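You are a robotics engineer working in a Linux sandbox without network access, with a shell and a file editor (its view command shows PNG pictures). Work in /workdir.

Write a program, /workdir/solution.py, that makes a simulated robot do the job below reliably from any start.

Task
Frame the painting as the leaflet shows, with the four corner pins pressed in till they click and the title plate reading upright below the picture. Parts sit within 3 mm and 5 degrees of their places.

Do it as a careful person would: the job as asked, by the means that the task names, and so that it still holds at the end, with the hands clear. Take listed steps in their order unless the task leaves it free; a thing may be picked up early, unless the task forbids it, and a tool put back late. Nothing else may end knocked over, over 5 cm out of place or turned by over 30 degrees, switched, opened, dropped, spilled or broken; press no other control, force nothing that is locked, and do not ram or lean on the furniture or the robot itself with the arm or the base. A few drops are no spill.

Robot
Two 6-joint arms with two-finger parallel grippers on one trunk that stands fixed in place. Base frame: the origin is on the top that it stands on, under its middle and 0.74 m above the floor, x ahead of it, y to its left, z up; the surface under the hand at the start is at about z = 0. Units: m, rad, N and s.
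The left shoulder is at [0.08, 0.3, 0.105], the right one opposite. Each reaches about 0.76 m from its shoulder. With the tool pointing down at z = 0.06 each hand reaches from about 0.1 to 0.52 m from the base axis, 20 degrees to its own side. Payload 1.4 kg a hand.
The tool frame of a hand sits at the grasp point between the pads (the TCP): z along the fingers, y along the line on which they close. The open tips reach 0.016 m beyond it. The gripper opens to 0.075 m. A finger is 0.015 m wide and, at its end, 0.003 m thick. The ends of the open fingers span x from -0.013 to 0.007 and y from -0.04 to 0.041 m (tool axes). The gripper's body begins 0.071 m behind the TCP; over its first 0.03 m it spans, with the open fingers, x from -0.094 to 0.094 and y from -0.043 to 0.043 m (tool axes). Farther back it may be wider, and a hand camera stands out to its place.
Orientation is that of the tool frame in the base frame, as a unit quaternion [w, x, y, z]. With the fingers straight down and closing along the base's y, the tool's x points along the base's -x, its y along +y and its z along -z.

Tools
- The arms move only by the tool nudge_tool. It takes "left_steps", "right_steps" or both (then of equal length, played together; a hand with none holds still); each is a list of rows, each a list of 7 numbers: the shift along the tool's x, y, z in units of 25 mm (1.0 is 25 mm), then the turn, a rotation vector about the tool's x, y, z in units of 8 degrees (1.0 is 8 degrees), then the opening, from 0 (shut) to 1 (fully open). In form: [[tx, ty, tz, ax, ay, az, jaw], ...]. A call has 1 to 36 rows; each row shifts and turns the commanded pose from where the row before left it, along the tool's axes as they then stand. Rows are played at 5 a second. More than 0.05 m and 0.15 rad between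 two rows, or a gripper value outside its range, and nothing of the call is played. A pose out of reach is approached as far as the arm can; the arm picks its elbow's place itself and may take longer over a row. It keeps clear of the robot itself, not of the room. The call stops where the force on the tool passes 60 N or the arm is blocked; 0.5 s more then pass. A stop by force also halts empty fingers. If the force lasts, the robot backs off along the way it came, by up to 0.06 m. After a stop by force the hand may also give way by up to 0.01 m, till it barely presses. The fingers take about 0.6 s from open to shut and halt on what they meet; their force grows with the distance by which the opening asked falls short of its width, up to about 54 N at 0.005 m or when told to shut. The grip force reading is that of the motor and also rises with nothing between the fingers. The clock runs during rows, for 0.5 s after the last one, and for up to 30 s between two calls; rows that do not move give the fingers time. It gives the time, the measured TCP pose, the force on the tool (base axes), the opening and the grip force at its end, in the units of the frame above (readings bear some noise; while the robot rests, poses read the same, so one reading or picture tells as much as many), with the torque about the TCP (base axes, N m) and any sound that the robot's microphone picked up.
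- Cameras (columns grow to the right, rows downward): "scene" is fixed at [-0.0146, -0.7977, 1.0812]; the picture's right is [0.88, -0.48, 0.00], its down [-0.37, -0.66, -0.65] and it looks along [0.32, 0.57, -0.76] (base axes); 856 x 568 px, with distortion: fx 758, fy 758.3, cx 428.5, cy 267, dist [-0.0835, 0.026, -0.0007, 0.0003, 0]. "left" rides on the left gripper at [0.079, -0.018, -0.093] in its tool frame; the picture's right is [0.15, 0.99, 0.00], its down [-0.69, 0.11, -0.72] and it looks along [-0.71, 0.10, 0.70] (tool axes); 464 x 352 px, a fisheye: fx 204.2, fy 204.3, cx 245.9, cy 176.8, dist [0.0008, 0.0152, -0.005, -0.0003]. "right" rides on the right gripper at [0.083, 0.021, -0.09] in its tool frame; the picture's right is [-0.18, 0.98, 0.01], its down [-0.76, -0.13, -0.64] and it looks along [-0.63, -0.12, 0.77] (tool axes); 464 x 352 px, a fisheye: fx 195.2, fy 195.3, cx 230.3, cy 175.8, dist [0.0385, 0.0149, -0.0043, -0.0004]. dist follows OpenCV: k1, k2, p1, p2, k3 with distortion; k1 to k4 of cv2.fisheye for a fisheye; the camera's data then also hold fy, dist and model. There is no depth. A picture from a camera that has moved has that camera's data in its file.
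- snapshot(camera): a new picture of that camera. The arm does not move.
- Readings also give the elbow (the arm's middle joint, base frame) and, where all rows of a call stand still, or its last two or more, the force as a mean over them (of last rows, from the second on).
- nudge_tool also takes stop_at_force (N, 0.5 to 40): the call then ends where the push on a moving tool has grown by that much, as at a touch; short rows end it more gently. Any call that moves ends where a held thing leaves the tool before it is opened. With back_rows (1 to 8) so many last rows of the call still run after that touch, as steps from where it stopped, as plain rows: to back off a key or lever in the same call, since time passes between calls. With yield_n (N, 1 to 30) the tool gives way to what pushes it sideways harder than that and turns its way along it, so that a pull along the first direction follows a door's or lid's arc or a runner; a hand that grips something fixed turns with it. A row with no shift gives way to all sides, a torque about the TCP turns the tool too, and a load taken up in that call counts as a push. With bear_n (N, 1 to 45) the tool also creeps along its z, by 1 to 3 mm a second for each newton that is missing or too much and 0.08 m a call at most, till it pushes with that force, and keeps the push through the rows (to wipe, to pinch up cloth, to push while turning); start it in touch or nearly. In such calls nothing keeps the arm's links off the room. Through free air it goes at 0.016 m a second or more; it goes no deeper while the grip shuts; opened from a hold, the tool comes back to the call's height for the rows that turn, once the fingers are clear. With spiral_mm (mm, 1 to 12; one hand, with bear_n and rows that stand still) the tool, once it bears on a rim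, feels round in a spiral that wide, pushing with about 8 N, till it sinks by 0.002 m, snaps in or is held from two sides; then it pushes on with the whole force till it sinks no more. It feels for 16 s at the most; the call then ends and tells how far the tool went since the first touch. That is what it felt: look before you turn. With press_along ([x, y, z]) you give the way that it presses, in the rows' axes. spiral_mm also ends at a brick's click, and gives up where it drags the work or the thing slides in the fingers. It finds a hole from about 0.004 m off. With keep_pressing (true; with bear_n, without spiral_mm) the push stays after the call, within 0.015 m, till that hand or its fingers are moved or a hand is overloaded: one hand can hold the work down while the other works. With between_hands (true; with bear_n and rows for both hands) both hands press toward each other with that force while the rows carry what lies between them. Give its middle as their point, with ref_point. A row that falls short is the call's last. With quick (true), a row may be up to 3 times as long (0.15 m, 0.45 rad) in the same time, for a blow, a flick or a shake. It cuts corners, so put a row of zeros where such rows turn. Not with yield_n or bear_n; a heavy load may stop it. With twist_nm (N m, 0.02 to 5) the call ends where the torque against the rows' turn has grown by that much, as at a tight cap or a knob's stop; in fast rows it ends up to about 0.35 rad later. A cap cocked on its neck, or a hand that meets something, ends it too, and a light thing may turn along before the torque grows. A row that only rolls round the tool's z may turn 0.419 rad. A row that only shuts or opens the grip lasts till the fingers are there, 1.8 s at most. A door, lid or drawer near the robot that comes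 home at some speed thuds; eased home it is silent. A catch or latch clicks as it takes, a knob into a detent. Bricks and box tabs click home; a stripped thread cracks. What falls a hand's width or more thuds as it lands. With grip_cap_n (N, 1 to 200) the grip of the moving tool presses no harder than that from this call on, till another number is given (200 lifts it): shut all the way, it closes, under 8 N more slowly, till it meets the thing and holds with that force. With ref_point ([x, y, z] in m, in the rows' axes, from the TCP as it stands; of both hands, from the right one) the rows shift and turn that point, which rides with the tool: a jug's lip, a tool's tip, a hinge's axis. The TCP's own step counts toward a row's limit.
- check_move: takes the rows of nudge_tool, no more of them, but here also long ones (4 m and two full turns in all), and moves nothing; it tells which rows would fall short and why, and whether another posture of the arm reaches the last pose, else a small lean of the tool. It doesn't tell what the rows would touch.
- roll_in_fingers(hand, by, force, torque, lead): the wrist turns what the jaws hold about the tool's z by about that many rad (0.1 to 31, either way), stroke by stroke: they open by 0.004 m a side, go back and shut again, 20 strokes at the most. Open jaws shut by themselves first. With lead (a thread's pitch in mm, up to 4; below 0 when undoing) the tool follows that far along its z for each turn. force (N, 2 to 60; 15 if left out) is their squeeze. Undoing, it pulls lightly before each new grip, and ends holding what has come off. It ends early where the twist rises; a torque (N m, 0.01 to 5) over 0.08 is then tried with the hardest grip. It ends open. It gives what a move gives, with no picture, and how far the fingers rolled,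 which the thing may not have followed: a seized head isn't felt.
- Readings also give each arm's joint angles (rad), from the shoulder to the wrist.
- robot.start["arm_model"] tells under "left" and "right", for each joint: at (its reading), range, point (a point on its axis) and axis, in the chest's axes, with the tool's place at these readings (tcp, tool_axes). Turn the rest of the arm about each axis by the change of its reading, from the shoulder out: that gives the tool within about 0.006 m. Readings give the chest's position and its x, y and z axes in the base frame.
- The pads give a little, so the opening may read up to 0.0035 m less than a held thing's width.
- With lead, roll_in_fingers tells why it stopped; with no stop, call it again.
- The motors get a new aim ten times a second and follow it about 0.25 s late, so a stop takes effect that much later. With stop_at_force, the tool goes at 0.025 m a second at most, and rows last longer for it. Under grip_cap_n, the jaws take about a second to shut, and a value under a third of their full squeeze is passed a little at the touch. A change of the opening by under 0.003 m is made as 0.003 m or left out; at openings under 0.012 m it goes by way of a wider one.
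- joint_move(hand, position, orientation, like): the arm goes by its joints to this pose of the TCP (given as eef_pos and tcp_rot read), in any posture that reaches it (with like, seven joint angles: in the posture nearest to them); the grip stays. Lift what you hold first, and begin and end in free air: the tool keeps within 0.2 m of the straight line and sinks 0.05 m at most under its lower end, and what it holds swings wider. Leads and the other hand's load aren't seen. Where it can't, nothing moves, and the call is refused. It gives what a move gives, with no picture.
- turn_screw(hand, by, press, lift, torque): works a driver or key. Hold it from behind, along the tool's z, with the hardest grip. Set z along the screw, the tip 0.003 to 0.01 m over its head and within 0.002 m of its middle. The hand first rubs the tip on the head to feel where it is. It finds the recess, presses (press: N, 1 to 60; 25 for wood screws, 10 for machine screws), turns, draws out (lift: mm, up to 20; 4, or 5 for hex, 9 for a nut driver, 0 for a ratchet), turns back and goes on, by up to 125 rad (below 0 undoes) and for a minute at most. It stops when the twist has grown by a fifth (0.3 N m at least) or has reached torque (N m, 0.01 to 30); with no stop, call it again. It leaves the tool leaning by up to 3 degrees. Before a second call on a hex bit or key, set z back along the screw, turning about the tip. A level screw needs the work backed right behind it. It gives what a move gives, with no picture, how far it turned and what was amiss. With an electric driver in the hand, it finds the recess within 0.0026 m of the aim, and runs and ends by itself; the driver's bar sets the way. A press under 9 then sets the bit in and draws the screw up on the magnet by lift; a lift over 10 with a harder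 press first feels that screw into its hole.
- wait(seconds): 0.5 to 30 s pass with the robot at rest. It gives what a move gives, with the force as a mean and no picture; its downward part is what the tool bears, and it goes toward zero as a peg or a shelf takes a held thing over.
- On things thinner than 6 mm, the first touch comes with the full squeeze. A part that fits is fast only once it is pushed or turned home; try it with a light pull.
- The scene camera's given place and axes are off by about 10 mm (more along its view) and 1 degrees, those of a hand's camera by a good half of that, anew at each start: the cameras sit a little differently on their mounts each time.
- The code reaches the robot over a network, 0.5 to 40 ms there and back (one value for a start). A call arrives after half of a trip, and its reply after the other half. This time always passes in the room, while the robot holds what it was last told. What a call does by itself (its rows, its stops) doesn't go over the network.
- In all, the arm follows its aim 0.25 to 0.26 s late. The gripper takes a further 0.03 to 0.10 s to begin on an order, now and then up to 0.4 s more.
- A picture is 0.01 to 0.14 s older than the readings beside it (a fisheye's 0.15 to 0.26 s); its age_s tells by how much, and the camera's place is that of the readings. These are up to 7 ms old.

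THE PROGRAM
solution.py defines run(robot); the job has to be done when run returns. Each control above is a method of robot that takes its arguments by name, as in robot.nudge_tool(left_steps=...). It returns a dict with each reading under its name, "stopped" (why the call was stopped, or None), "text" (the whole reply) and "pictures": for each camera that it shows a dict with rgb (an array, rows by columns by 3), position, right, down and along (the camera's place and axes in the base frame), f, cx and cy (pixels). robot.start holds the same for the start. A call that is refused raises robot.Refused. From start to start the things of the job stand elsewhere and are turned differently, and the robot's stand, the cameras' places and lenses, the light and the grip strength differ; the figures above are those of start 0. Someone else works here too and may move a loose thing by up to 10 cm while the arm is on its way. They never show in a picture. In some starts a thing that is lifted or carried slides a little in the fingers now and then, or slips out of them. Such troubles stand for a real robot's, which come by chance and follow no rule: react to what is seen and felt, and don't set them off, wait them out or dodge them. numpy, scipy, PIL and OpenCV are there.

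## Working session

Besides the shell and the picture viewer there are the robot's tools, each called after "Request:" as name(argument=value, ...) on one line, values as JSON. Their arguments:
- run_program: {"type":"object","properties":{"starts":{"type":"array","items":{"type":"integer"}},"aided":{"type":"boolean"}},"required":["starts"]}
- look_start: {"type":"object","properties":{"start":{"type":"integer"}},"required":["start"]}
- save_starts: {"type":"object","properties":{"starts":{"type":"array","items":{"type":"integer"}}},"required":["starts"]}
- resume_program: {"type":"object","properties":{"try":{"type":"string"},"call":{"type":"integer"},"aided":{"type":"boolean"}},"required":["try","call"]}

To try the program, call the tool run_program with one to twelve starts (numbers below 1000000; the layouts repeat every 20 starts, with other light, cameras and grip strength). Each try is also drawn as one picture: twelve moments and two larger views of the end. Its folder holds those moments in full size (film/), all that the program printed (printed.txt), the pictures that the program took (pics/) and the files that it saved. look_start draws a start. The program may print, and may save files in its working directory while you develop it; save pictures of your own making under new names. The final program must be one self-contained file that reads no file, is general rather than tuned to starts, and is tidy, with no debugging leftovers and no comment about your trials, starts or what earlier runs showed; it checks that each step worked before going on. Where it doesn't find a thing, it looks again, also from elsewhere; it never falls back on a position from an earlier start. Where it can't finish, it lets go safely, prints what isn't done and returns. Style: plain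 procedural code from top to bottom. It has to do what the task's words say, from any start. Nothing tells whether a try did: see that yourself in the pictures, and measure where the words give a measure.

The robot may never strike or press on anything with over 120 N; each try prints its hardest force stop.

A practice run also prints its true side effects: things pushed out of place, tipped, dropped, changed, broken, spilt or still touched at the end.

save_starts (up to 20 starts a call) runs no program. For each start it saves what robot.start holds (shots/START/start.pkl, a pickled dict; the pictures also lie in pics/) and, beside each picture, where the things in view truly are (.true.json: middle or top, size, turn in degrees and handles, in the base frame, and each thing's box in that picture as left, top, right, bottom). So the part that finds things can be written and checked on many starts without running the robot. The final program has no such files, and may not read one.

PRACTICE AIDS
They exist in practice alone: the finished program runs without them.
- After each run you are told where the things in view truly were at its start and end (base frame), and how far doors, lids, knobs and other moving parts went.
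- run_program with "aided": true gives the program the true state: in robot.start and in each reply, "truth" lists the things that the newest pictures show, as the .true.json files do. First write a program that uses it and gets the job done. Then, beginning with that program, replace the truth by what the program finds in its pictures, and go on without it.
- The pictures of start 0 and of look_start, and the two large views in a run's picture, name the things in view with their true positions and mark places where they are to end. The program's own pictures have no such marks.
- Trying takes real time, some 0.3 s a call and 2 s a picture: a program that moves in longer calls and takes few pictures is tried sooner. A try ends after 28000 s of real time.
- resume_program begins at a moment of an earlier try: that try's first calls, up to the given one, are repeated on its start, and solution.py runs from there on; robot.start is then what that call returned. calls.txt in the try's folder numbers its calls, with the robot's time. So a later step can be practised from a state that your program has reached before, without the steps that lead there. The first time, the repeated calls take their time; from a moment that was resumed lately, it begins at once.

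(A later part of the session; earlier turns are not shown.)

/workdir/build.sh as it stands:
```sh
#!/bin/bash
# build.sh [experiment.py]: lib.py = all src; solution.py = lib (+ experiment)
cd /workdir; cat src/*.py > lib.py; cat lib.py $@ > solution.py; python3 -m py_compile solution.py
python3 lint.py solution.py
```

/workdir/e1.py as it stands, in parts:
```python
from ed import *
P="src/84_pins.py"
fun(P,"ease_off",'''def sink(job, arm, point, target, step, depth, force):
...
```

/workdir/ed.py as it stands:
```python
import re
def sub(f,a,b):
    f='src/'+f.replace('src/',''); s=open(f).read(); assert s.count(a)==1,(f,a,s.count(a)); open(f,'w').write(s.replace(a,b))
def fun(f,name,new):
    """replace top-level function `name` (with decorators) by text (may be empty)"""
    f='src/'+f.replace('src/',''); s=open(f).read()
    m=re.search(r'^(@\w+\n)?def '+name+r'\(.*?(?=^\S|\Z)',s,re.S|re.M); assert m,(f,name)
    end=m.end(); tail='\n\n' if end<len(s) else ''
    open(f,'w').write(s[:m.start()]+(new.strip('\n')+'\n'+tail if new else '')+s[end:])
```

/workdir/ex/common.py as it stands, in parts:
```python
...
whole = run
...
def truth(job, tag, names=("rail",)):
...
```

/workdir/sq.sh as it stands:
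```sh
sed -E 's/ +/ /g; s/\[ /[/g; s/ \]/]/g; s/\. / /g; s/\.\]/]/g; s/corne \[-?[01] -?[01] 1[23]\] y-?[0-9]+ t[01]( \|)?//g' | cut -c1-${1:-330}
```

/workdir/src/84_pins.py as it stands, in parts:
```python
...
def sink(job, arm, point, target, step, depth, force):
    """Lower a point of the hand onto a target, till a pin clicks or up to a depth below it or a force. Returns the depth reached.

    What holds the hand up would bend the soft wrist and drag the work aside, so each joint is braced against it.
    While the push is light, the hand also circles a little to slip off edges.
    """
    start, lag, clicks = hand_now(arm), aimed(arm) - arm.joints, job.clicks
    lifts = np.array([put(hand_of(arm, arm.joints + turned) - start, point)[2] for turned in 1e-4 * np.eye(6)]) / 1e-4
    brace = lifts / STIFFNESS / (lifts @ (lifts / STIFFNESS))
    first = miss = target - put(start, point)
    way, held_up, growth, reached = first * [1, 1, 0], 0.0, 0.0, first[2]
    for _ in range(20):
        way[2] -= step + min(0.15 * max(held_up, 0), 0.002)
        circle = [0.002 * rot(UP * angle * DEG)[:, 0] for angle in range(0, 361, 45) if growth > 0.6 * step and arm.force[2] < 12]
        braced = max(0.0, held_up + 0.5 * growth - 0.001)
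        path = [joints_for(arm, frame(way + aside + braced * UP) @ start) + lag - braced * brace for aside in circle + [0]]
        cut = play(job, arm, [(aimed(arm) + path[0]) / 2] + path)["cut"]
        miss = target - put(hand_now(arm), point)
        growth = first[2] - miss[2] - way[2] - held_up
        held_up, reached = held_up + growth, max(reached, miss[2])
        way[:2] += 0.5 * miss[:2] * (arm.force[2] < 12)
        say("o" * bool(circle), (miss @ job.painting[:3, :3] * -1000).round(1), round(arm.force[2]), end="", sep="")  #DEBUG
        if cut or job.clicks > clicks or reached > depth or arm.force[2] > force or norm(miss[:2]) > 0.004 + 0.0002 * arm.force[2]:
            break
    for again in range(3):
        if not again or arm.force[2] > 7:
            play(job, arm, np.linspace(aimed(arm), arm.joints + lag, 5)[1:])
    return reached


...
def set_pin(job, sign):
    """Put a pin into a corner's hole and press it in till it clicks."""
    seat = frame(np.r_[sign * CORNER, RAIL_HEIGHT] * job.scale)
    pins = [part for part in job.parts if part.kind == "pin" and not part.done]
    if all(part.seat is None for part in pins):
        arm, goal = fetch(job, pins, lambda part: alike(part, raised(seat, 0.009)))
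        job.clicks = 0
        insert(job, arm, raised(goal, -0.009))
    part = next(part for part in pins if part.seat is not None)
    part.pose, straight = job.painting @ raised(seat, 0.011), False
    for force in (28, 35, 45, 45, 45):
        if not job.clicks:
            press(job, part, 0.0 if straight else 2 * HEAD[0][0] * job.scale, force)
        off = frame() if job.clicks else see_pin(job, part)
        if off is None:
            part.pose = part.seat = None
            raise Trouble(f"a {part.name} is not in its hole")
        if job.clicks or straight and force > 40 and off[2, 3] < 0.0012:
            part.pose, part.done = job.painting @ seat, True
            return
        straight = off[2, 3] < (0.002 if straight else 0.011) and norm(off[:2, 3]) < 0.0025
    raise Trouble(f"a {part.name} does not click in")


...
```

Request:
resume_program(try="054_start28", call=543, aided=true)

```text
start 28: the program ran to its end; ended at 1672 s after 282 calls; force stops 0; side effects: none; picture: runs/060_start28/film.png
truly, at the start (base frame, m): drilled frame rail middle [0.438, 0.261, 0.007], turned 166.0 degrees; long frame rail middle [0.42, 0.204, 0.007], turned 174.0 degrees; short frame rail middle [0.379, -0.212, 0.007], turned 174.0 degrees; short frame rail middle [0.404, -0.303, 0.007], turned -177.0 degrees; title plate middle [0.505, 0.346, 0.006], turned 128.0 degrees; corner pin middle [0.282, -0.404, 0.006], turned 31.0 degrees; corner pin middle [0.456, -0.176, 0.006], turned 91.0 degrees; corner pin middle [0.207, -0.232, 0.003], turned 48.0 degrees; corner pin middle [0.421, -0.476, 0.003], turned -72.0 degrees; framing board middle [0.399, -0.009, 0.011], turned -96.0 degrees; mounted painting middle [0.399, -0.009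, 0.005], turned -96.0 degrees; framing leaflet middle [0.661, -0.035, 0.119], turned -96.0 degrees
truly, at the end (base frame, m): drilled frame rail middle [0.309, 0.011, 0.015], turned 83.0 degrees; long frame rail middle [0.499, -0.014, 0.015], turned 83.0 degrees; short frame rail middle [0.42, 0.121, 0.015], turned 173.0 degrees; short frame rail middle [0.388, -0.124, 0.015], turned 173.0 degrees; title plate middle [0.309, 0.01, 0.024], turned -97.0 degrees; corner pin middle [0.325, 0.133, 0.02], turned -140.0 degrees; corner pin middle [0.514, 0.109, 0.018], turned 159.0 degrees; corner pin middle [0.482, -0.136, 0.018], turned -161.0 degrees; corner pin middle [-0.113, -0.658, 0.003], turned -73.0 degrees; mounted painting middle [0.404, -0.001, 0.005], turned -97.0 degrees; framing board middle [0.401, -0.008, 0.011], turned -96.0 degrees; framing leaflet middle [0.661, -0.035, 0.119], turned -96.0 degrees
```

```bash
cd /workdir && cat runs/060_start28/out.txt | bash sq.sh 420 | grep -v "^ in hand\|^ down\|^ creep" | head -60
```

```text
plan corner pin [0.049 -0.209 -0.004] (5.8, False)
take corner pin left score 0.92 [-0.9 -1.7 -0.09] [0 -0.01 -0.31] cost 5.8 [-0 0 -1]
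plan corner pin [-0.215 -0.204 -0.005] (4.4, True)
take corner pin left score 0.81 [2.29 -2.52 1.53] [0.97 0.03 -1.34] cost 4.4 [-0.35 -0.47 -0.81]
 view left True [[2.9, -3.6, 0.1]] [-8 -11 2] view right True [[1.0, 2.8, -0.7]] [21 -4 11] sight 0.83 [0.66 0.22 33.43] [-0.35 0.68 -0.13] change [-0.59 -0.1 -1.65] [0.01 -0.32 0.01]
 dip 6 [0.3 0.4 1.6] 0.2 2 ->[0.3 0.5 0.1]2[-0.2 -0.2 -2.7]2[-0.4 -0.3 -4.2]2[0.5 0.3 -6.3]2[1.1 1 -6.8]4o[2.4 1.4 -6.9]4o[0.3 1.8 -6.9]3o[-0.1 1.4 -7.3]4o[0.2 1.5 -8.1]6o[-0.4 1.3 -8.7]7o[0.1 0.4 -9.7]7o[0 -0.1 -10.3]9o[-1.1 -0.3 -11.2]9o[-1 -4.2 -15.9]9 T paint [-3 -1 -3] corne [2 -2 13] y-43 t0 | corne [-1 -2 19] y-13 t0
 T paint [-3 -1 -3] corne [2 -2 13] y-43 t0 | corne [-1 -2 19] y-13 t0
 press left 0.88 [-1.16 0.81 9.54] [-3.02 -4.4 -0] [0.21 0.16 -0.97] 0.0142[-1.2 0.3 -1.2]7o[-0.9 0.5 -1.1]7o[-0.5 0.3 -2.2]10o[-0.9 0.5 -3.9]13[-1.2 0.1 -4.2]15[-0.5 -0.7 -4.8]17[-0.5 -1.1 -6.3]19[-0.8 -1.7 -7.8]22[-2.1 -2.2 -10.5]24[-2.2 -3.3 -14.5]26[-2.4 -3 -16.3]28 T paint [-0 -2 -3]  corne [-1 0 18] y-13 t5
 seat corner pin 0.93 [0.03 -0.54 5.28] [1.49 0.08 0.01]
 press left 0.87 [-0.67 0.81 5.44] [1.47 -5.81 -134.89] [0.26 -0.34 -0.91] 0.0[0.1 0.2 -3.3]2[0.2 0.8 -5.4]7[-0.6 1.7 -5.7]7o[-0.7 0.6 -6.4]12[-0.8 0.2 -7.4]14[-1.1 0.5 -7.9]16[-1.5 -1.2 -10]21[-2.3 -2.9 -13.2]24[-2.4 -3.6 -16.7]26[-3 -3.7 -19.4]31 ! 664 {'heard': 'snap'} None
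[-2.1 -6.7 -24.9]31 T paint [-0 -1 -4]  corne [0 -0 11] y-13 t0
=== MARK set_pin call 669 t 1372.4 real 221 cpu 19
plan corner pin [0.245 -0.177 -0.005] (7.5, False)
take corner pin right score 0.9 [-0.25 -0.68 -0.32] [-0.09 -0.2 0.59] cost 7.5 [-0.3 0.05 -0.95]
plan corner pin [0.072 -0.213 -0.004] (4.0, True)
take corner pin right score 0.9 [-0.15 -0.53 -0.07] [-0.3 -0.02 0.41] cost 4.0 [-0.29 0.51 -0.81]
 view right True [[1.7, 1.1, -2.0]] [10 -8 3] view left True [[0.1, 0.3, 0.9]] [-15 -14 11] sight 0.85 [1.83 0.65 30.13] [-0.11 -1.72 0.04] change [1.86 -0.91 -0.5] [0.02 1.52 -0.06]
 dip 7 [-0.1 -0.3 1.6] 0.6 0 ->[0.1 0.5 -0.7]0[-0.4 0.5 -1.2]2o[-1.7 4.4 -0.9]1 T paint [-2 2 -1]  corne [-0 -0 11] y-13 t0 | corne [-2 8 34] y26 t1
 view right False [[1.5, -1.5, 0.3]] [10 -8 2] view left True [[0.4, -0.5, 0.8]] [0 -14 7] sight 0.77 [-1.48 2.67 29.99] [1.32 -0.4 0.02] change [0.36 -1.13 0.48] [0.03 -0.49 -0.13]
 dip 6 [-0.4 0.3 2] 0.4 1 ->[-0.8 1.4 0.8]2[-0.4 0.7 -1.1]2[0.8 -0.3 -3.8]2[0.1 -0.6 -5.7]2[-0 -0.2 -7]2[0.3 1.1 -8.4]3[-1.3 0.6 -8.2]3o[-0.4 1.9 -8.6]2o[0.1 0.5 -10.2]3o[-1.3 0.6 -11.1]7o[0.8 -0 -14.1]4 T paint [-2 2 -1]  corne [-1 -1 11] y-14 t0 | corne [-0 1 22] y25 t1
 T paint [-2 2 -1]  corne [-1 -1 11] y-14 t0 | corne [-0 1 22] y25 t1
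 press right 0.87 [1.2 0.39 10.66] [-1.44 4.41 -0] [0.14 -0.11 -0.98] 0.0143[0.4 -0 -1.8]4[1 0.3 -3.3]8o[0.2 -0.1 -4.2]8o[0.4 -0.2 -5.4]13[0.2 -0.2 -6.7]16[0.9 -0.8 -8.9]20 ! 770 {'heard': 'snap'} None
[0.6 -0.7 -14.1]17 T paint [0 0 -2]  corne [0 0 11] y-14 t0 | corne [1 -1 11] y26 t0
=== MARK set_pin call 774 t 1576.1 real 404 cpu 33
plan title plate [-0.366 0.075 -0.001] (3.8, True)
take title plate left score 0.87 [-0.72 0.49 -0.27] [-0.07 -1.1 -1.27] cost 3.8 [0.03 -0.03 -1]
 view left True [] [-8 -2 13] view right True [] [23 -11 13] view right True [[-0.3, 0.9, -1.0]] [18 5 19] view right True [] [24 -5 13] sight 0.65 [-1.45 0.26 20.83] [0 -0.9 -0.9] change [1.68 -0.79 -1] [-0.11 -1.19 0.56]
 dip 4 [-0 0.5 2] 0.4 -1 ->[1.2 -0.5 0.9]1[0.5 -0.1 -0.8]2[-0.2 0.1 -3.2]2[0 0.3 -5]2[0.4 -0.3 -7.5]2[-0 -0.2 -8]9 T paint [1 0 -3] title [2 -0 17] y0 t1
 T paint [1 0 -3] title [2 -0 17] y0 t0
 plate [0.0008 0.0003 0.0008]
=== MARK set_plate call 825 t 1672.2 real 470 cpu 37
```

```bash
cd /workdir && python3 - <<'EOF'
from ed import *
P="84_pins.py"
sub(P,'''    for _ in range(20):
        way[2]''','''    for _ in range(20):
        clicked = job.clicks > clicks
        way[2]''')
sub(P,"if cut or job.clicks > clicks or","if cut or clicked or")
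sub(P,"(28, 35, 45, 45, 45)","(35, 40, 47, 47, 47)")
EOF
cat > ex/full.py <<'EOF'
_make_job = make_job
JOB = []
def make_job(robot):
    JOB.append(_make_job(robot)); return JOB[0]
def main(robot):
    whole(robot)
    truth(JOB[0], "END", ("rail", "pin", "plate"))
EOF
./build.sh ex/common.py ex/full.py; cat st.sh; ls runs/060_start28 | grep -v "^[km][0-9]"
```

```text
for d in runs/$1_start*; do echo "== $d"; grep -E "MARK|TROUBLE|Error|^   ! .*(reach|stopped)" $d/out.txt | sed -E 's/=== MARK //; s/ real.*//; s/ call /@/' | cut -c1-150 | tr '\n' ';'; echo; cat $d/printed.txt; done
calls.txt
film
film.png
log.pkl
out.txt
pics
printed.txt
solution.py
```

Request:
run_program(starts=[60,55,43,32,41,29], aided=true)

```text
start 60: the program ran to its end; ended at 8 s after 9 calls; force stops 0; side effects: none; picture: runs/061_start60/film.png
truly, at the start (base frame, m): drilled frame rail middle [0.428, 0.081, 0.024], turned -178.0 degrees; long frame rail middle [0.326, 0.29, 0.012], turned 3.0 degrees; short frame rail middle [0.409, -0.163, 0.012], turned -178.0 degrees; short frame rail middle [0.238, -0.25, 0.012], turned -176.0 degrees; title plate middle [0.517, 0.224, 0.011], turned -162.0 degrees; corner pin middle [0.63, -0.213, 0.008], turned 0.0 degrees; corner pin middle [0.333, -0.391, 0.008], turned -36.0 degrees; corner pin middle [0.561, -0.347, 0.012], turned -5.0 degrees; corner pin middle [0.474, -0.374, 0.008], turned 55.0 degrees; mounted painting middle [0.403, 0.046, 0.01], turned -88.0 degrees; framing board middle [0.403, 0.046, 0.016], turned -88.0 degrees; framing leaflet middle [0.673, 0.054, 0.132], turned -89.0 degrees
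truly, at the end (base frame, m): drilled frame rail middle [0.428, 0.081, 0.024], turned -178.0 degrees; long frame rail middle [0.326, 0.29, 0.012], turned 3.0 degrees; short frame rail middle [0.409, -0.163, 0.012], turned -178.0 degrees; short frame rail middle [0.238, -0.25, 0.012], turned -176.0 degrees; title plate middle [0.517, 0.224, 0.011], turned -162.0 degrees; corner pin middle [0.63, -0.213, 0.008], turned 0.0 degrees; corner pin middle [0.333, -0.391, 0.008], turned -36.0 degrees; corner pin middle [0.561, -0.347, 0.012], turned -5.0 degrees; corner pin middle [0.474, -0.374, 0.008], turned 55.0 degrees; mounted painting middle [0.403, 0.046, 0.01], turned -88.0 degrees
Stopped because the painting was not found. Not in place: long rail, long rail, short rail, short rail, title plate, corner pin, corner pin, corner pin, corner pin.

start 55: the program ran to its end; ended at 2405 s after 982 calls; force stops 0; side effects: none; picture: runs/061_start55/film.png
truly, at the start (base frame, m): drilled frame rail middle [0.502, 0.576, 0.008], turned -5.0 degrees; long frame rail middle [0.429, 0.517, 0.008], turned 176.0 degrees; short frame rail middle [0.398, 0.076, 0.008], turned 171.0 degrees; short frame rail middle [0.22, -0.12, 0.007], turned 143.0 degrees; title plate middle [0.432, 0.476, 0.008], turned 3.0 degrees; corner pin middle [0.524, 0.116, 0.008], turned 173.0 degrees; corner pin middle [0.557, 0.047, 0.008], turned 5.0 degrees; corner pin middle [0.429, -0.117, 0.008], turned -153.0 degrees; mounted painting middle [0.412, 0.297, 0.006], turned -94.0 degrees; framing board middle [0.412, 0.297, 0.012], turned -94.0 degrees
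truly, at the end (base frame, m): drilled frame rail middle [0.314, 0.304, 0.017], turned -94.0 degrees; long frame rail middle [0.51, 0.285, 0.017], turned 86.0 degrees; short frame rail middle [0.402, 0.168, 0.017], turned 174.0 degrees; short frame rail middle [0.406, 0.423, 0.026], turned 174.0 degrees; title plate middle [0.432, 0.476, 0.008], turned 3.0 degrees; corner pin middle [0.17, 0.029, 0.004], turned -147.0 degrees; corner pin middle [0.54, 0.05, 0.008], turned 93.0 degrees; corner pin middle [0.459, -0.096, 0.008], turned 118.0 degrees; mounted painting middle [0.412, 0.297, 0.006], turned -94.0 degrees; framing board middle [0.412, 0.297, 0.012], turned -94.0 degrees; framing leaflet middle [0.675, 0.276, 0.124], turned -94.0 degrees
Stopped because the short rail slipped out of the fingers. Not in place: short rail, title plate, corner pin, corner pin, corner pin, corner pin.

start 43: the program ran to its end; ended at 1960 s after 879 calls; force stops 0; side effects: none; picture: runs/061_start43/film.png
truly, at the start (base frame, m): drilled frame rail middle [0.359, 0.25, 0.008], turned 2.0 degrees; long frame rail middle [0.472, 0.341, 0.008], turned -3.0 degrees; short frame rail middle [0.378, -0.168, 0.008], turned -177.0 degrees; short frame rail middle [0.56, -0.376, 0.004], turned 84.0 degrees; title plate middle [0.441, 0.424, 0.007], turned -17.0 degrees; corner pin middle [0.41, -0.263, 0.007], turned 6.0 degrees; corner pin middle [0.427, -0.352, 0.007], turned -157.0 degrees; corner pin middle [0.295, -0.404, 0.003], turned 112.0 degrees; corner pin middle [0.285, -0.231, 0.007], turned 15.0 degrees; mounted painting middle [0.369, 0.036, 0.005], turned -87.0 degrees; framing board middle [0.369, 0.036, 0.011], turned -87.0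 degrees; framing leaflet middle [0.63, 0.066, 0.12], turned -88.0 degrees
truly, at the end (base frame, m): drilled frame rail middle [0.274, 0.034, 0.016], turned -88.0 degrees; long frame rail middle [0.464, 0.042, 0.016], turned -88.0 degrees; short frame rail middle [0.374, -0.085, 0.016], turned -178.0 degrees; short frame rail middle [0.364, 0.161, 0.016], turned -178.0 degrees; title plate middle [0.274, 0.034, 0.025], turned -87.0 degrees; corner pin middle [0.269, 0.156, 0.019], turned -73.0 degrees; corner pin middle [0.279, -0.09, 0.019], turned -166.0 degrees; corner pin middle [0.469, -0.082, 0.019], turned -128.0 degrees; corner pin middle [0.459, 0.164, 0.019], turned 126.0 degrees; mounted painting middle [0.369, 0.037, 0.005], turned -88.0 degrees; framing board middle [0.369, 0.037, 0.011], turned -87.0 degrees

start 32: the program ran to its end; ended at 2025 s after 932 calls; force stops 0; side effects: none; picture: runs/061_start32/film.png
truly, at the start (base frame, m): drilled frame rail middle [0.251, 0.166, 0.007], turned 178.0 degrees; long frame rail middle [0.481, 0.232, 0.007], turned 157.0 degrees; short frame rail middle [0.339, -0.257, 0.007], turned 175.0 degrees; short frame rail middle [0.276, -0.294, 0.007], turned 172.0 degrees; title plate middle [0.362, 0.41, 0.002], turned 168.0 degrees; corner pin middle [0.191, -0.328, 0.006], turned 93.0 degrees; corner pin middle [0.235, -0.428, 0.006], turned -11.0 degrees; corner pin middle [0.18, -0.398, 0.006], turned 149.0 degrees; corner pin middle [0.282, -0.195, 0.006], turned -97.0 degrees; framing board middle [0.35, -0.032, 0.011], turned -93.0 degrees; mounted painting middle [0.35, -0.032, 0.004], turned -93.0 degrees; framing leaflet middle [0.614, -0.045, 0.12], turned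 -93.0 degrees
truly, at the end (base frame, m): drilled frame rail middle [0.254, -0.033, 0.015], turned 87.0 degrees; long frame rail middle [0.451, -0.042, 0.015], turned 87.0 degrees; short frame rail middle [0.358, 0.09, 0.015], turned 177.0 degrees; short frame rail middle [0.346, -0.165, 0.015], turned 177.0 degrees; title plate middle [0.253, -0.032, 0.025], turned -93.0 degrees; corner pin middle [0.457, 0.085, 0.018], turned 32.0 degrees; corner pin middle [0.259, 0.095, 0.019], turned -81.0 degrees; corner pin middle [0.247, -0.161, 0.018], turned -111.0 degrees; corner pin middle [0.445, -0.17, 0.018], turned 0.0 degrees; framing board middle [0.35, -0.037, 0.011], turned -93.0 degrees; mounted painting middle [0.352, -0.038, 0.004], turned -93.0 degrees

start 41: the program ran to its end; ended at 6040 s after 1936 calls; force stops 0; side effects: none; picture: runs/061_start41/film.png
truly, at the start (base frame, m): drilled frame rail middle [0.265, 0.232, 0.004], turned 1.0 degrees; long frame rail middle [0.363, 0.164, 0.004], turned 173.0 degrees; short frame rail middle [0.38, -0.28, 0.004], turned -177.0 degrees; short frame rail middle [0.247, -0.47, 0.004], turned -99.0 degrees; title plate middle [0.268, 0.334, 0.002], turned 152.0 degrees; corner pin middle [0.484, -0.4, 0.004], turned -91.0 degrees; corner pin middle [0.351, -0.36, 0.004], turned 117.0 degrees; corner pin middle [0.516, -0.466, 0.004], turned -80.0 degrees; corner pin middle [0.344, -0.488, 0.004], turned -178.0 degrees; framing board middle [0.371, -0.074, 0.008], turned -87.0 degrees; mounted painting middle [0.371, -0.074, 0.002], turned -87.0 degrees; framing leaflet middle [0.634, -0.062, 0.116], turned -87.0 degrees
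truly, at the end (base frame, m): drilled frame rail middle [0.274, -0.078, 0.013], turned -88.0 degrees; long frame rail middle [0.466, -0.07, 0.013], turned 92.0 degrees; short frame rail middle [0.365, 0.05, 0.013], turned -178.0 degrees; short frame rail middle [0.375, -0.198, 0.013], turned 2.0 degrees; title plate middle [0.267, 0.335, 0.002], turned 152.0 degrees; corner pin middle [0.279, -0.202, 0.015], turned 146.0 degrees; corner pin middle [0.343, -0.479, 0.004], turned -178.0 degrees; framing board middle [0.371, -0.075, 0.008], turned -87.0 degrees; mounted painting middle [0.37, -0.074, 0.002], turned -88.0 degrees; book middle [0.551, 0.749, 0.247], turned -87.0 degrees
Stopped because the corner pin could not be picked up. Not in place: title plate, corner pin.

start 29: the program ran to its end; ended at 2232 s after 999 calls; force stops 1, the hardest at 63 N; side effects: none; picture: runs/061_start29/film.png
truly, at the start (base frame, m): drilled frame rail middle [0.383, 0.301, 0.01], turned 170.0 degrees; long frame rail middle [0.389, 0.21, 0.01], turned 177.0 degrees; short frame rail middle [0.369, -0.232, 0.01], turned 177.0 degrees; short frame rail middle [0.46, -0.347, 0.01], turned -179.0 degrees; title plate middle [0.435, 0.359, 0.012], turned -18.0 degrees; corner pin middle [0.378, -0.42, 0.009], turned -75.0 degrees; corner pin middle [0.233, -0.378, 0.009], turned -103.0 degrees; corner pin middle [0.256, -0.189, 0.009], turned -94.0 degrees; framing board middle [0.379, -0.016, 0.014], turned -93.0 degrees; mounted painting middle [0.379, -0.016, 0.007], turned -93.0 degrees; framing leaflet middle [0.642, -0.028, 0.125], turned -93.0 degrees
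truly, at the end (base frame, m): drilled frame rail middle [0.279, -0.011, 0.019], turned 87.0 degrees; long frame rail middle [0.48, -0.02, 0.019], turned 87.0 degrees; short frame rail middle [0.374, -0.146, 0.019], turned 177.0 degrees; short frame rail middle [0.385, 0.115, 0.019], turned 177.0 degrees; title plate middle [0.279, -0.011, 0.028], turned -92.0 degrees; corner pin middle [0.284, 0.119, 0.022], turned -115.0 degrees; corner pin middle [0.486, 0.11, 0.022], turned 143.0 degrees; corner pin middle [0.272, -0.142, 0.022], turned -157.0 degrees; corner pin middle [0.474, -0.151, 0.022], turned -60.0 degrees; framing board middle [0.379, -0.016, 0.014], turned -93.0 degrees; mounted painting middle [0.379, -0.016, 0.007], turned -93.0 degrees
```

```bash
cd /workdir && cat > st.sh <<'EOF'
for d in runs/$1_start*; do echo "== ${d#runs/}"; grep -E "MARK|TROUBLE|! [0-9]+ .*(stopped|thud|reach)|Error" $d/out.txt | sed -E 's/^.*(! [0-9]+ )/\1/; s/=== MARK ([a-z_]{1,7})[a-z_]* call ([0-9]+) t ([0-9]+).*real ([0-9]+).*/\1@\2/; s/stopped in row [0-9]+ //; s/; the commanded.*//; s/TROUBLE (the|a) /T:/; s/\{\} //' | cut -c1-90 | uniq | tr '\n' ';'; echo; grep MARK $d/out.txt | tail -1 | sed 's/.* t /t /'; grep "T END" $d/out.txt | bash sq.sh 400 | sed 's/corne //g'; cat $d/printed.txt; done
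EOF
bash st.sh 061
```

```text
== 061_start29
calibra@43;find_al@67;clear_t@99;sort_lo@104;build_f@297;! 443 (right hand): the force on the tool passed its limit at 63 N (the readings are from ;T:corner pin could not be picked up;set_pin@462;set_pin@579;set_pin@675;set_pin@842;set_pin@943;set_pla@995;withdra@998;
t 2232.3 real 1922 cpu 367
 T END paint [1 -2 -1] drill [-1 1 9] y0 t0 | long [-0 0 9] y0 t0 | short [-0 0 9] y0 t0 | short [-1 1 9] y0 t0 | title [-1 1 18] y1 t0 |    
== 061_start32
calibra@43;find_al@66;clear_t@93;sort_lo@99;build_f@291;set_pin@425;set_pin@512;set_pin@702;set_pin@860;set_pla@928;withdra@931;
t 2025.0 real 1796 cpu 337
 T END paint [-2 -1 -1] drill [0 1 8] y0 t0 | long [-1 -0 8] y0 t0 | short [0 -1 8] y0 t0 | short [-1 0 8] y0 t0 | title [-1 -0 18] y0 t0 | [0 -1 11] y35 t0 |  [-0 1 11] y-18 t0 | [-1 0 11] y3 t0
== 061_start41
calibra@43;find_al@66;clear_t@75;sort_lo@80;build_f@288;set_pin@353;set_pin@442;set_pin@614;T:corner pin could not be picked up;set_pin@751;T:corner pin could not be picked up;set_pin@895;T:corner pin could not be picked up;set_pin@1037;T:corner pin could not be picked up;set_pin@1190;T:corner pin could not be picked up;set_pin@1341;T:corner pin could not be picked up;set_pin@1489;T:corner pin could not be picked up;set_pin@1636;T:corner pin could not be picked up;set_pin@1783;T:corner pin could not be picked up;set_pin@1932;withdra@1935;
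t 6040.2 real 5125 cpu 1926
 T END paint [-0 2 -2] drill [0 -0 9] y0 t0 | long [-0 0 9] y0 t0 | short [-0 -0 9] y0 t0 | short [0 0 9] y0 t0 | [1 -0 11] y-36 t0
Stopped because the corner pin could not be picked up. Not in place: title plate, corner pin.
== 061_start43
calibra@43;find_al@67;clear_t@78;sort_lo@83;build_f@284;set_pin@372;set_pin@465;set_pin@639;set_pin@825;set_pla@875;withdra@878;
t 1960.0 real 1728 cpu 308
 T END paint [-1 -0 -3] drill [-2 0 9] y0 t0 | long [-0 0 9] y0 t0 | short [-1 -1 9] y0 t0 | short [-1 1 9] y0 t0 | title [-2 0 18] y1 t0 |    
== 061_start55
calibra@43;find_al@65;clear_t@77;sort_lo@82;T:long rail does not lie along the canvas;build_f@208;T:long rail does not lie as it should;build_f@275;T:short rail does not drop into the notches;build_f@525;T:short rail does not lie as it should;build_f@611;T:short rail does not lie as it should;build_f@697;T:short rail does not drop into the notches;build_f@773;T:short rail does not lie as it should;build_f@871;T:short rail does not drop into the notches;build_f@964;! 976 (left hand): the held thing left the tool;T:short rail slipped out of the fingers;build_f@978;withdra@981;
t 2405.0 real 2001 cpu 406
 T END paint [1 1 1] drill [1 1 9] y0 t0 | long [4 -0 9] y0 t0 | short [2 0 9] y-2 t0 | short [3 -16 18] y-2 t0
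Stopped because the short rail slipped out of the fingers. Not in place: short rail, title plate, corner pin, corner pin, corner pin, corner pin.
== 061_start60
withdra@8;
t 8.1 real 6 cpu 1
 T END paint [23 46 2] drill [-35 25 12] y0 t0
Stopped because the painting was not found. Not in place: long rail, long rail, short rail, short rail, title plate, corner pin, corner pin, corner pin, corner pin.
```

```bash
cd /workdir && sed -n 1,128p src/50_painting.py; ls runs/061_start60/pics
```

```text
# ---------------------------------------------------------------- the painting as a landmark

TEXEL = 0.0005


def canvas_outline(scale, kind):
    """The raised canvas against its mount and, for an exact fit, the mount's four holes."""
    def outline_for(eye):
        rows = []
        for a, b in zip(SIGNS, SIGNS[1:] + SIGNS[:1]):
            out = np.r_[np.add(a, b) / 2, 0]
            a, b = np.r_[a * CANVAS, 0] * scale, np.r_[b * CANVAS, 0] * scale
            top = UP * CANVAS_TOP * scale * ((eye - a) @ out < 0)
            rows.append(edge(a + top, b + top, out, kind))
        if kind == ANY_STEP:
            rows += [rim(np.r_[sign * CORNER, 0] * scale, HOLE_RADIUS * scale, count=24) for sign in SIGNS]
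        return np.vstack(rows)
    return outline_for


def spot_painting(view, guess, scale, span, turns):
    """Search round a guess for sky over grass inside a brown border. Returns the pose and the likeness."""
    cell = 0.004
    x, y, _ = np.moveaxis(grid(MOUNT * scale + 0.012, cell) / scale, -1, 0)
    pattern = np.zeros(x.shape + (2,), np.float32) + np.float32([0.12, 0.3])
    pattern[(abs(x) < MOUNT[0]) & (abs(y) < MOUNT[1])] = (0.3, 0.3)
    inside = (abs(x) < CANVAS[0]) & (abs(y) < CANVAS[1])
    pattern[inside] = (-0.1, -0.12)
    pattern[inside & (y < -0.018)] = (-0.15, 0.7)
    weights = np.float32([1, 0.4])
    places, best = grid(MOUNT * scale + 0.012 + span, cell), (-1.0, guess)
    for angle in turns:
        plane = guess @ turn(z=angle)
        seen = sample(hues(blur(view.log, 1)), pixels(view, put(plane, places)))
        _, score, _, (column, row) = cv2.minMaxLoc(cv2.matchTemplate(seen * weights, pattern * weights, cv2.TM_CCOEFF_NORMED))
        if score > best[0]:
            best = score, plane @ frame(places[row + x.shape[0] // 2, column + x.shape[1] // 2])
    return best[1], best[0]


def painting_by_edges(job, view, guess):
    """The painting's pose as one view has it, or None."""
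    leeway = np.r_[[0.02] * 3, [4 * DEG] * 3]
    pose, _ = fit([view], guess, canvas_outline(job.scale, WARMER), leeway, (14, 9, 5, 3))
    pose, share = fit([view], pose, canvas_outline(job.scale, ANY_STEP), leeway, (2, 1.5))
    return pose if share > 0.6 else None


def find_painting(job):
    """Find the painting roughly with the scene camera, or failing that with the hands' cameras."""
    for name in ("scene", "left", "right", "scene"):
        view = look(job, name)
        pose, likeness = spot_painting(view, flat(0.38, 0, 0.01, -np.pi / 2), job.scale, np.array([0.45, 0.2]), np.arange(-30, 31, 3) * DEG)
        pose = painting_by_edges(job, view, pose) if likeness > 0.35 else None
        if pose is not None:
            middle = put(frame((0, 0, 0.01)), on_plane(view, pixels(view, pose[:3, 3]), frame((0, 0, 0.01))))
            job.painting = job.site = job.board = flat(*middle, heading(pose))
            return
        for arm in job.arms:
            park(job, arm)
    raise Trouble("the painting was not found")


def detail(grey):
    """Fine structure with shading and exposure taken out, as bytes."""
    band = blur(grey, 0.7) - blur(grey, 4)
    return np.uint8(np.clip(128 + 45 * band / np.sqrt(blur(band * band, 6) + 0.02 ** 2), 0, 255))


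def grey(view):
    return view.log @ np.float32([0.5, 0.4, 0.1])


def learn_canvas(job, views):
    """Merge views whose poses are known into a picture of the canvas, and pick spots on it to track."""
    places = grid(CANVAS, TEXEL) + UP * CANVAS_TOP
    points = put(job.painting, places * job.scale)
    total, weights = 0.0, 1e-12
    for view in views:
        at = pixels(view, points)
        clear = sample(blur(cv2.erode(view.clear, np.ones((25, 25)), borderValue=0), 4), at)
        weight = clear * ((view.pose[2, 3] - points[..., 2]) / norm(points - view.pose[:3, 3]) ** 2) ** 4
        total, weights = total + weight * sample(grey(view), at), weights + weight
    job.canvas = np.float32(total / weights)
    inner = np.uint8((np.abs(places[..., :2]) < CANVAS - 0.007).all(-1))
    spots = cv2.goodFeaturesToTrack(blur(job.canvas, 1), 450, 0.002, 9, mask=inner, blockSize=11)[:, 0].astype(int)
    job.spots = places[spots[:, 1], spots[:, 0]]


def follow_spots(job, view, levels):
    """Find the canvas's spots in a view, starting from where its pose puts them. Returns points and pixels."""
    height, width = view.clear.shape
    coarse = np.stack(np.meshgrid(np.arange(0.5, width, 2), np.arange(0.5, height, 2)), -1)
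    place = on_plane(view, coarse, job.painting @ frame(UP * CANVAS_TOP * job.scale))[..., :2] / job.scale
    texel = cv2.resize(np.float32((place + CANVAS) / TEXEL), (2 * width, 2 * height))
    drawn = cv2.resize(cv2.remap(job.canvas, texel, None, cv2.INTER_LINEAR, borderMode=cv2.BORDER_REPLICATE), (width, height), interpolation=cv2.INTER_AREA)
    shown = view.clear * np.uint8((np.abs(cv2.resize(place, (width, height))) < CANVAS - 0.002).all(-1))
    pair = [detail(np.where(shown, image, blur(image * shown, 5) / (blur(shown, 5) + 1e-6))) for image in (drawn, grey(view))]
    points = put(job.painting, job.spots * job.scale)
    points = points[sample(cv2.erode(shown, np.ones((7, 7))), pixels(view, points)) > 0]
    if len(points) == 0:
        return points, np.zeros((0, 2))
    found, status, error = cv2.calcOpticalFlowPyrLK(*pair, np.float32(pixels(view, points))[:, None], None, winSize=(11, 11), maxLevel=levels)
    good = (status.ravel() > 0) & (error.ravel() < 20)
    return points[good], found[good, 0]


def anchor(job, view):
    """Correct a view's pose by the canvas in it. Tells whether enough of the canvas was seen."""
    first = view.pose
    pivot = frame() if view.arm is None else inv(view.arm.mount)
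    for levels in (2, 0):
        points, found = follow_spots(job, view, levels)

        def residuals(change):
            camera = nudged(first @ pivot, change) @ inv(pivot)
            return (project(view.picture, put(inv(camera), points)) - found).ravel() / 0.3, change / np.r_[[0.0015] * 3, [0.3 * DEG] * 3]

        change, _ = solve(residuals, 6)
        view.agree = (norm(residuals(change)[0].reshape(-1, 2)) < 1.5).sum()
        if view.agree < 25:
            view.pose = first
            return False
        view.pose = nudged(first @ pivot, change) @ inv(pivot)
    return True



000_left.json
000_left.png
000_right.json
000_right.png
000_scene.json
000_scene.png
001_scene.json
001_scene.png
005_left.json
005_left.png
006_right.json
006_right.png
007_scene.json
007_scene.png
010_scene.json
010_scene.png
```

Request:
save_starts(starts=[60,80,100,120,140,160,55,75,95,41,61,66,67,68,70,71,73,74,77,78])

```text
shots/60: start.pkl, pics/000_scene.true.json, pics/000_right.true.json, pics/000_left.true.json
shots/80: start.pkl, pics/000_scene.true.json, pics/000_right.true.json, pics/000_left.true.json
shots/100: start.pkl, pics/000_scene.true.json, pics/000_right.true.json, pics/000_left.true.json
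shots/120: start.pkl, pics/000_scene.true.json, pics/000_right.true.json, pics/000_left.true.json
shots/140: start.pkl, pics/000_scene.true.json, pics/000_right.true.json, pics/000_left.true.json
shots/160: start.pkl, pics/000_scene.true.json, pics/000_right.true.json, pics/000_left.true.json
shots/55: start.pkl, pics/000_scene.true.json, pics/000_right.true.json, pics/000_left.true.json
shots/75: start.pkl, pics/000_scene.true.json, pics/000_right.true.json, pics/000_left.true.json
shots/95: start.pkl, pics/000_scene.true.json, pics/000_right.true.json, pics/000_left.true.json
shots/41: start.pkl, pics/000_scene.true.json, pics/000_right.true.json, pics/000_left.true.json
shots/61: start.pkl, pics/000_scene.true.json, pics/000_right.true.json, pics/000_left.true.json
shots/66: start.pkl, pics/000_scene.true.json, pics/000_right.true.json, pics/000_left.true.json
shots/67: start.pkl, pics/000_scene.true.json, pics/000_right.true.json, pics/000_left.true.json
shots/68: start.pkl, pics/000_scene.true.json, pics/000_right.true.json, pics/000_left.true.json
shots/70: start.pkl, pics/000_scene.true.json, pics/000_right.true.json, pics/000_left.true.json
shots/71: start.pkl, pics/000_scene.true.json, pics/000_right.true.json, pics/000_left.true.json
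shots/73: start.pkl, pics/000_scene.true.json, pics/000_right.true.json, pics/000_left.true.json
shots/74: start.pkl, pics/000_scene.true.json, pics/000_right.true.json, pics/000_left.true.json
shots/77: start.pkl, pics/000_scene.true.json, pics/000_right.true.json, pics/000_left.true.json
shots/78: start.pkl, pics/000_scene.true.json, pics/000_right.true.json, pics/000_left.true.json
```

```bash
cd /workdir && cat data.py; grep -n -A32 "^def look" src/40_vision.py | head -60; cat src/55_calibrate.py
```

```text
import glob
from crop import *
np.set_printoptions(precision=3,suppress=True,linewidth=200)
def fat(v):
    v.rgb=np.float32(v.picture['rgb']/getattr(v.arm,'cast',1));v.log=np.log(v.rgb+10);return v
def get(n):
    f=sorted(glob.glob(f'/workdir/runs/01[5-8]_start{n}/job.pkl'))[-1]
    job,(cv,sv,t0,t1)=pickle.load(open(f,'rb'))
    balance_colours(job,[fat(v) for v in cv])
    return job,[fat(v) for v in sv],t0,t1
def show(job,part,v,pose,K=5,size=(300,300),centre=(0,0,0)):
    u=pixels(v,put(pose,centre));c=np.array(size)/2
    im=cv2.warpAffine(v.picture['rgb'],np.array([[K,0,c[0]-K*u[0]],[0,K,c[1]-K*u[1]]]),size,flags=cv2.INTER_CUBIC);im=np.uint8(255*(im/255)**.65)[...,::-1].copy()
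    P=outline_of(job,part,pose,False)(v.pose[:3,3])[:,:3]
    for q,ok in zip(pixels(v,P),in_sight(v,P)): cv2.circle(im,np.int32(np.round((q-u)*K+c)),1,(0,255,0) if ok else (255,0,0),-1)
    return im
def K(f):
    job,(part,vs)=pickle.load(open(f,'rb')); return job,part,[fat(v) for v in vs]
def plan_crop(v,pose,half,n=160,gamma=.7):
    at=np.float32(pixels(v,put(pose,grid((half,half),2*half/n)[::-1])))
    return np.uint8(255*(cv2.remap(v.picture['rgb'],at,None,cv2.INTER_CUBIC)/255.)**gamma)[...,::-1].copy()
def mm(off):
    return f"{np.round(off[:3, 3] * 1000, 2)} {np.round(rotvec(off) / DEG, 2)}"
def fresh(part):
    q=make_part(part.name,part.kind); part.solids,part.points,part.boxes=q.solids,q.points,q.boxes
def show2(job,part,v,poses,marks,centre,K=5,size=(330,400)):
    u=pixels(v,centre);c=np.array(size)/2
    im=cv2.warpAffine(v.picture['rgb'],np.array([[K,0,c[0]-K*u[0]],[0,K,c[1]-K*u[1]]]),size,flags=cv2.INTER_CUBIC);im=np.uint8(255*(im/255)**.65)[...,::-1].copy()
    for pose,col in zip(poses,[(0,255,0),(0,0,255)]):
        P=outline_of(job,part,pose,False)(v.pose[:3,3])[:,:3]
        for q,ok in zip(pixels(v,P),in_sight(v,P)): cv2.circle(im,np.int32(np.round((q-u)*K+c)),1,col if ok else (255,0,0),-1)
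    for q in pixels(v,marks): cv2.circle(im,np.int32(np.round((q-u)*K+c)),1,(255,255,0),-1)
    return im
_K=K
def K(f):
    job,part,vs=_K(f)
    for a in job.arms: a.snags=[]
    return job,part,vs
_K2=K
def K(f):
    job,part,vs=_K2(f)
    job.site = getattr(job, "site", job.board); job.time = getattr(job, "time", 0.0)
    for p in job.parts: p.missed, p.creep, p.time = getattr(p, "missed", []), getattr(p, "creep", np.zeros(3)), getattr(p, "time", 0.0)
    return job,part,vs
48:def look(job, name):
49-    return make_view(job, name, job.robot.snapshot(camera=name)["pictures"][name])
50-
51-
52-def from_above(eye, target):
53-    return unit(eye - target)[2]
54-
55-
56-def unblocked(eye, points, balls):
57-    """Which points have none of the balls between them and the eye."""
58-    way, centres = unit(points - eye), balls[:, :3] - eye
59-    along = way @ centres.T
60-    return ~((norm(centres) ** 2 - along ** 2 < (balls[:, 3] + 0.002) ** 2) & (along > 0) & (along < norm(points - eye)[:, None])).any(1)
61-
62-
63-def go_and_look(job, arm, points, distance, liking=from_above, height=0.06, farthest=1.5):
64-    """Bring a hand's camera to where it sees the points well, the first one above all. Returns a view or None."""
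65-    picture = arm.lens
66-    blank = SimpleNamespace(picture=picture, clear=cv2.erode(hand_mask(arm, picture, FULL_OPENING), np.ones((21, 21)), borderValue=0))
67-    bearing = math.atan2(*(points[0] - arm.base)[1::-1])
68-    mate, options = other(job, arm), []
69-    theirs = np.vstack([link_balls(mate, mate.joints), moved(hand_now(mate), hand_shape(mate, mate.opening))])
70-    for lean, side, roll, x, y, away in job.dice.uniform([-0.5, -1, -2, -0.7, -0.8, 0.9], [1.1, 1, 2, 0.7, 0.1, farthest], (1800, 6)):
71-        hand = flat(*points[0], bearing) @ turn(y=-lean) @ turn(x=side) @ turn(z=roll) @ DOWN
72-        hand = hand @ frame(-put(arm.mount, unit(np.array([x, y, 1])) * distance * away))
73-        joints = joints_for(arm, hand)
74-        if slack(arm, joints) > 0.08:
75-            blank.pose = hand @ arm.mount
76-            cost = 0.4 * away + 0.03 * np.abs(joints - arm.joints).max()
77-            seen = in_sight(blank, points) & unblocked(blank.pose[:3, 3], points, theirs)
78-            options.append((2 * seen.mean() + liking(blank.pose[:3, 3], points[0]) - cost, joints, hand))
79-    shape, things, ways = hand_shape(arm, FULL_OPENING), clutter(job), 0
80-    for _, joints, hand in sorted(options, key=lambda option: -option[0]):
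# ---------------------------------------------------------------- getting to know the arms

def study_postures(job, arm, picture, count):
    """Postures, as unlike each other as may be, from which the hand's camera sees most of the canvas."""
    rng = np.random.default_rng(0)
    border = put(job.painting, canvas_outline(job.scale, WARMER)(UP)[:, :3])
    blank = SimpleNamespace(picture=picture, clear=cv2.erode(hand_mask(arm, picture, FULL_OPENING), np.ones((21, 21)), borderValue=0))
    options = []
    for _ in range(2500):
        place = job.painting[:3, 3] + rng.uniform([-0.15, -0.35, 0.08], [0.1, 0.35, 0.17])
        bearing = math.atan2(*(place - arm.base)[1::-1])
        lean, side, roll = rng.uniform([-0.15, -0.5, -1.6], [0.6, 0.5, 1.6])
        hand = flat(*place, bearing) @ turn(y=-lean) @ turn(x=side) @ turn(z=roll) @ DOWN
        joints = joints_for(arm, hand)
        if slack(arm, joints) > 0.08:
            blank.pose = hand @ arm.mount
            options.append((in_sight(blank, border).mean() - 1.5 * norm(blank.pose[:3, 3] - job.painting[:3, 3]), joints))
    options.sort(key=lambda option: -option[0])
    options = np.array([joints for _, joints in options[:70] if elbow_room(job, arm, joints, FULL_OPENING) > 0.04])
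    chosen = [options[0]]
    while len(chosen) < count:
        chosen.append(options[cdist(options * [2, 2, 1, 2, 2, 1], np.multiply(chosen, [2, 2, 1, 2, 2, 1])).min(1).argmax()])
    return sorted(chosen, key=lambda joints: joints[5])


def stand_of(arm, errors):
    """How an arm stands, given its joint offsets and a small shift and tilt. It reads about true at its rest pose."""
    rest = joints_of(arm, frame((0.4, 0.3 * arm.side, 0.13)) @ DOWN)
    shift = (tool_of(arm, rest) - tool_of(arm, rest + errors[:6]))[:3, 3] + errors[6:9]
    return frame(arm.base + shift, rot([*errors[9:11], 0])) @ frame(-arm.base)


def fit_arms(job, views):
    """Fit the arms' errors, the camera mounts and the painting's place and scale to what the views saw of the painting."""
    seen = [inv(job.painting) @ view.pose for view in views]
    leeway = np.r_[np.array([0.5, 0.5, 0.7, 3, 2, 3]) * DEG, [0.002] * 3, [0.3 * DEG] * 2, [0.005] * 3, [0.6 * DEG] * 3]

    def unpack(x):
        return flat(*(job.painting[:3, 3] + x[:3]), heading(job.painting) + x[3]), job.scale + x[4], dict(left=x[5:22], right=x[22:])

    def camera(painting, scale, local):
        return painting @ frame(local[:3, 3] * scale / job.scale, local[:3, :3])

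    def residuals(x):
        painting, scale, own = unpack(x)
        stands = {arm.name: stand_of(arm, own[arm.name]) for arm in job.arms}
        misses = []
        for view, local in zip(views, seen):
            arm, errors = view.arm, own[view.arm.name]
            reckoned = nudged(stands[arm.name] @ tool_of(arm, view.joints + errors[:6]) @ arm.stated_mount, errors[11:])
            off = inv(reckoned) @ camera(painting, scale, local)
            misses.append(np.r_[off[:3, 3] / 0.001, rotvec(off) / (0.25 * DEG)])
        tips = [put(inv(arm.tip) @ nudged(arm.stated_mount, own[arm.name][11:]), arm.tips_seen) / 0.0003
                for arm in job.arms if arm.tips_seen is not None]
        return np.concatenate(misses), np.hstack([(painting[2, 3] - 0.012) / 0.01, (scale - 0.97) / 0.03, x[5:] / np.tile(leeway, 2), *tips])

    x, _ = solve(residuals, 39, 6)
    job.misfit = residuals(x)[0].reshape(-1, 6)
    painting, scale, own = unpack(x)
    for view, local in zip(views, seen):
        view.pose = camera(painting, scale, local)
    job.site = job.board = painting @ inv(job.painting) @ job.site
    job.painting, job.scale, job.site[2, 3] = painting, scale, painting[2, 3]
    for arm in job.arms:
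        arm.offset, arm.stand = own[arm.name][:6], stand_of(arm, own[arm.name])
        arm.mount = inv(arm.tip) @ nudged(arm.stated_mount, own[arm.name][11:])


def balance_colours(job, views):
    """From now on, the hands' pictures show the board as grey."""
    board = grid(BOARD * job.scale, 0.005).reshape(-1, 3)
    board = put(job.painting, board[~within(board, MOUNT + 0.01)] + UP * BOARD_TOP)
    for arm in job.arms:
        log = np.vstack([sample(view.log, pixels(view, board))[in_sight(view, board)] for view in views if view.arm is arm])
        arm.cast = arm.cast * np.exp(np.median(log - log.mean(1, keepdims=True), axis=0))


def see_fingertips(arm, views):
    """Where the middle between the open fingertips lies in the camera's frame, or None."""
    rgb = np.mean([view.rgb for view in views], axis=0)
    view = SimpleNamespace(picture=arm.lens, rgb=rgb, pose=arm.mount, clear=np.ones(rgb.shape[:2], np.uint8))
    tip = np.array([(x, arm.opening / 2 + y, -back) for back, near, far, thick in FINGERTIP_AS_SEEN for x in (near, far) for y in (0, thick)])
    outline = np.vstack([silhouette([tip * (1, side, 1)], arm.mount[:3, 3], ANY_STEP) for side in (-1, 1)])
    pose, share = fit([view], frame(), lambda eye: outline[outline[:, 2] > -0.02], np.r_[[0.003] * 3, [1e-4] * 3], (5, 3, 2, 1.5))
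    return put(inv(arm.mount), pose[:3, 3]) if share > 0.7 else None


def calibrate(job):
    """Look at the painting from many postures to learn where the hands and their cameras truly are."""
    every, views = [], []
    for arm in job.arms:
        park(job, other(job, arm))
        for joints in study_postures(job, arm, arm.lens, 10):
            travel(job, arm, joints, FULL_OPENING)
            view = look(job, arm.name)
            every.append(view)
            guess, _ = spot_painting(view, job.painting, job.scale, 0.06, np.arange(-10, 11, 2) * DEG)
            pose = painting_by_edges(job, view, guess)
            if pose is not None:
                view.pose = job.painting @ inv(pose) @ view.pose
                views.append(view)
                fit_arms(job, views)
        if sum(view.arm is arm for view in views) < 3:
            raise Trouble(f"the {arm.name} camera could not make out the painting")
        arm.tips_seen = see_fingertips(arm, every[-10:])
    for _ in range(2):
        learn_canvas(job, views)
        for view in every:
            view.pose = hand_of(view.arm, view.joints) @ view.arm.mount
        views = [view for view in every if anchor(job, view) and anchor(job, view)] or views
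        pose, _ = fit(views, job.painting, canvas_outline(job.scale, ANY_STEP), np.r_[[0.002] * 3, [DEG] * 3], (2, 1.5))
        for view in views:
            view.pose = job.painting @ inv(pose) @ view.pose
        fit_arms(job, views)
    learn_canvas(job, views)
    balance_colours(job, views)
    say("calibrated", len(views), round(job.scale, 4), np.sqrt((job.misfit ** 2).mean(0)).round(1), [arm.tips_seen is not None for arm in job.arms])  #DEBUG
    return views  #DEBUG


def make_job(robot):
    job = SimpleNamespace(robot=robot, arms=[make_arm(robot.start, name) for name in ("left", "right")], holds={}, clicks=0,
                          parts=[make_part(name, kind) for name, kind, count in KIT for _ in range(count)],
                          painting=flat(0.38, 0, 0.01, -np.pi / 2), scale=0.97, dice=np.random.default_rng(0))
    job.site = job.board = job.painting
    take_readings(job, robot.start)
    for arm in job.arms:
        arm.lens = robot.start["pictures"][arm.name]
        arm.stated_mount = inv(arm.aim) @ stated_pose(arm.lens)
        arm.mount = inv(arm.tip) @ arm.stated_mount
    return job
```

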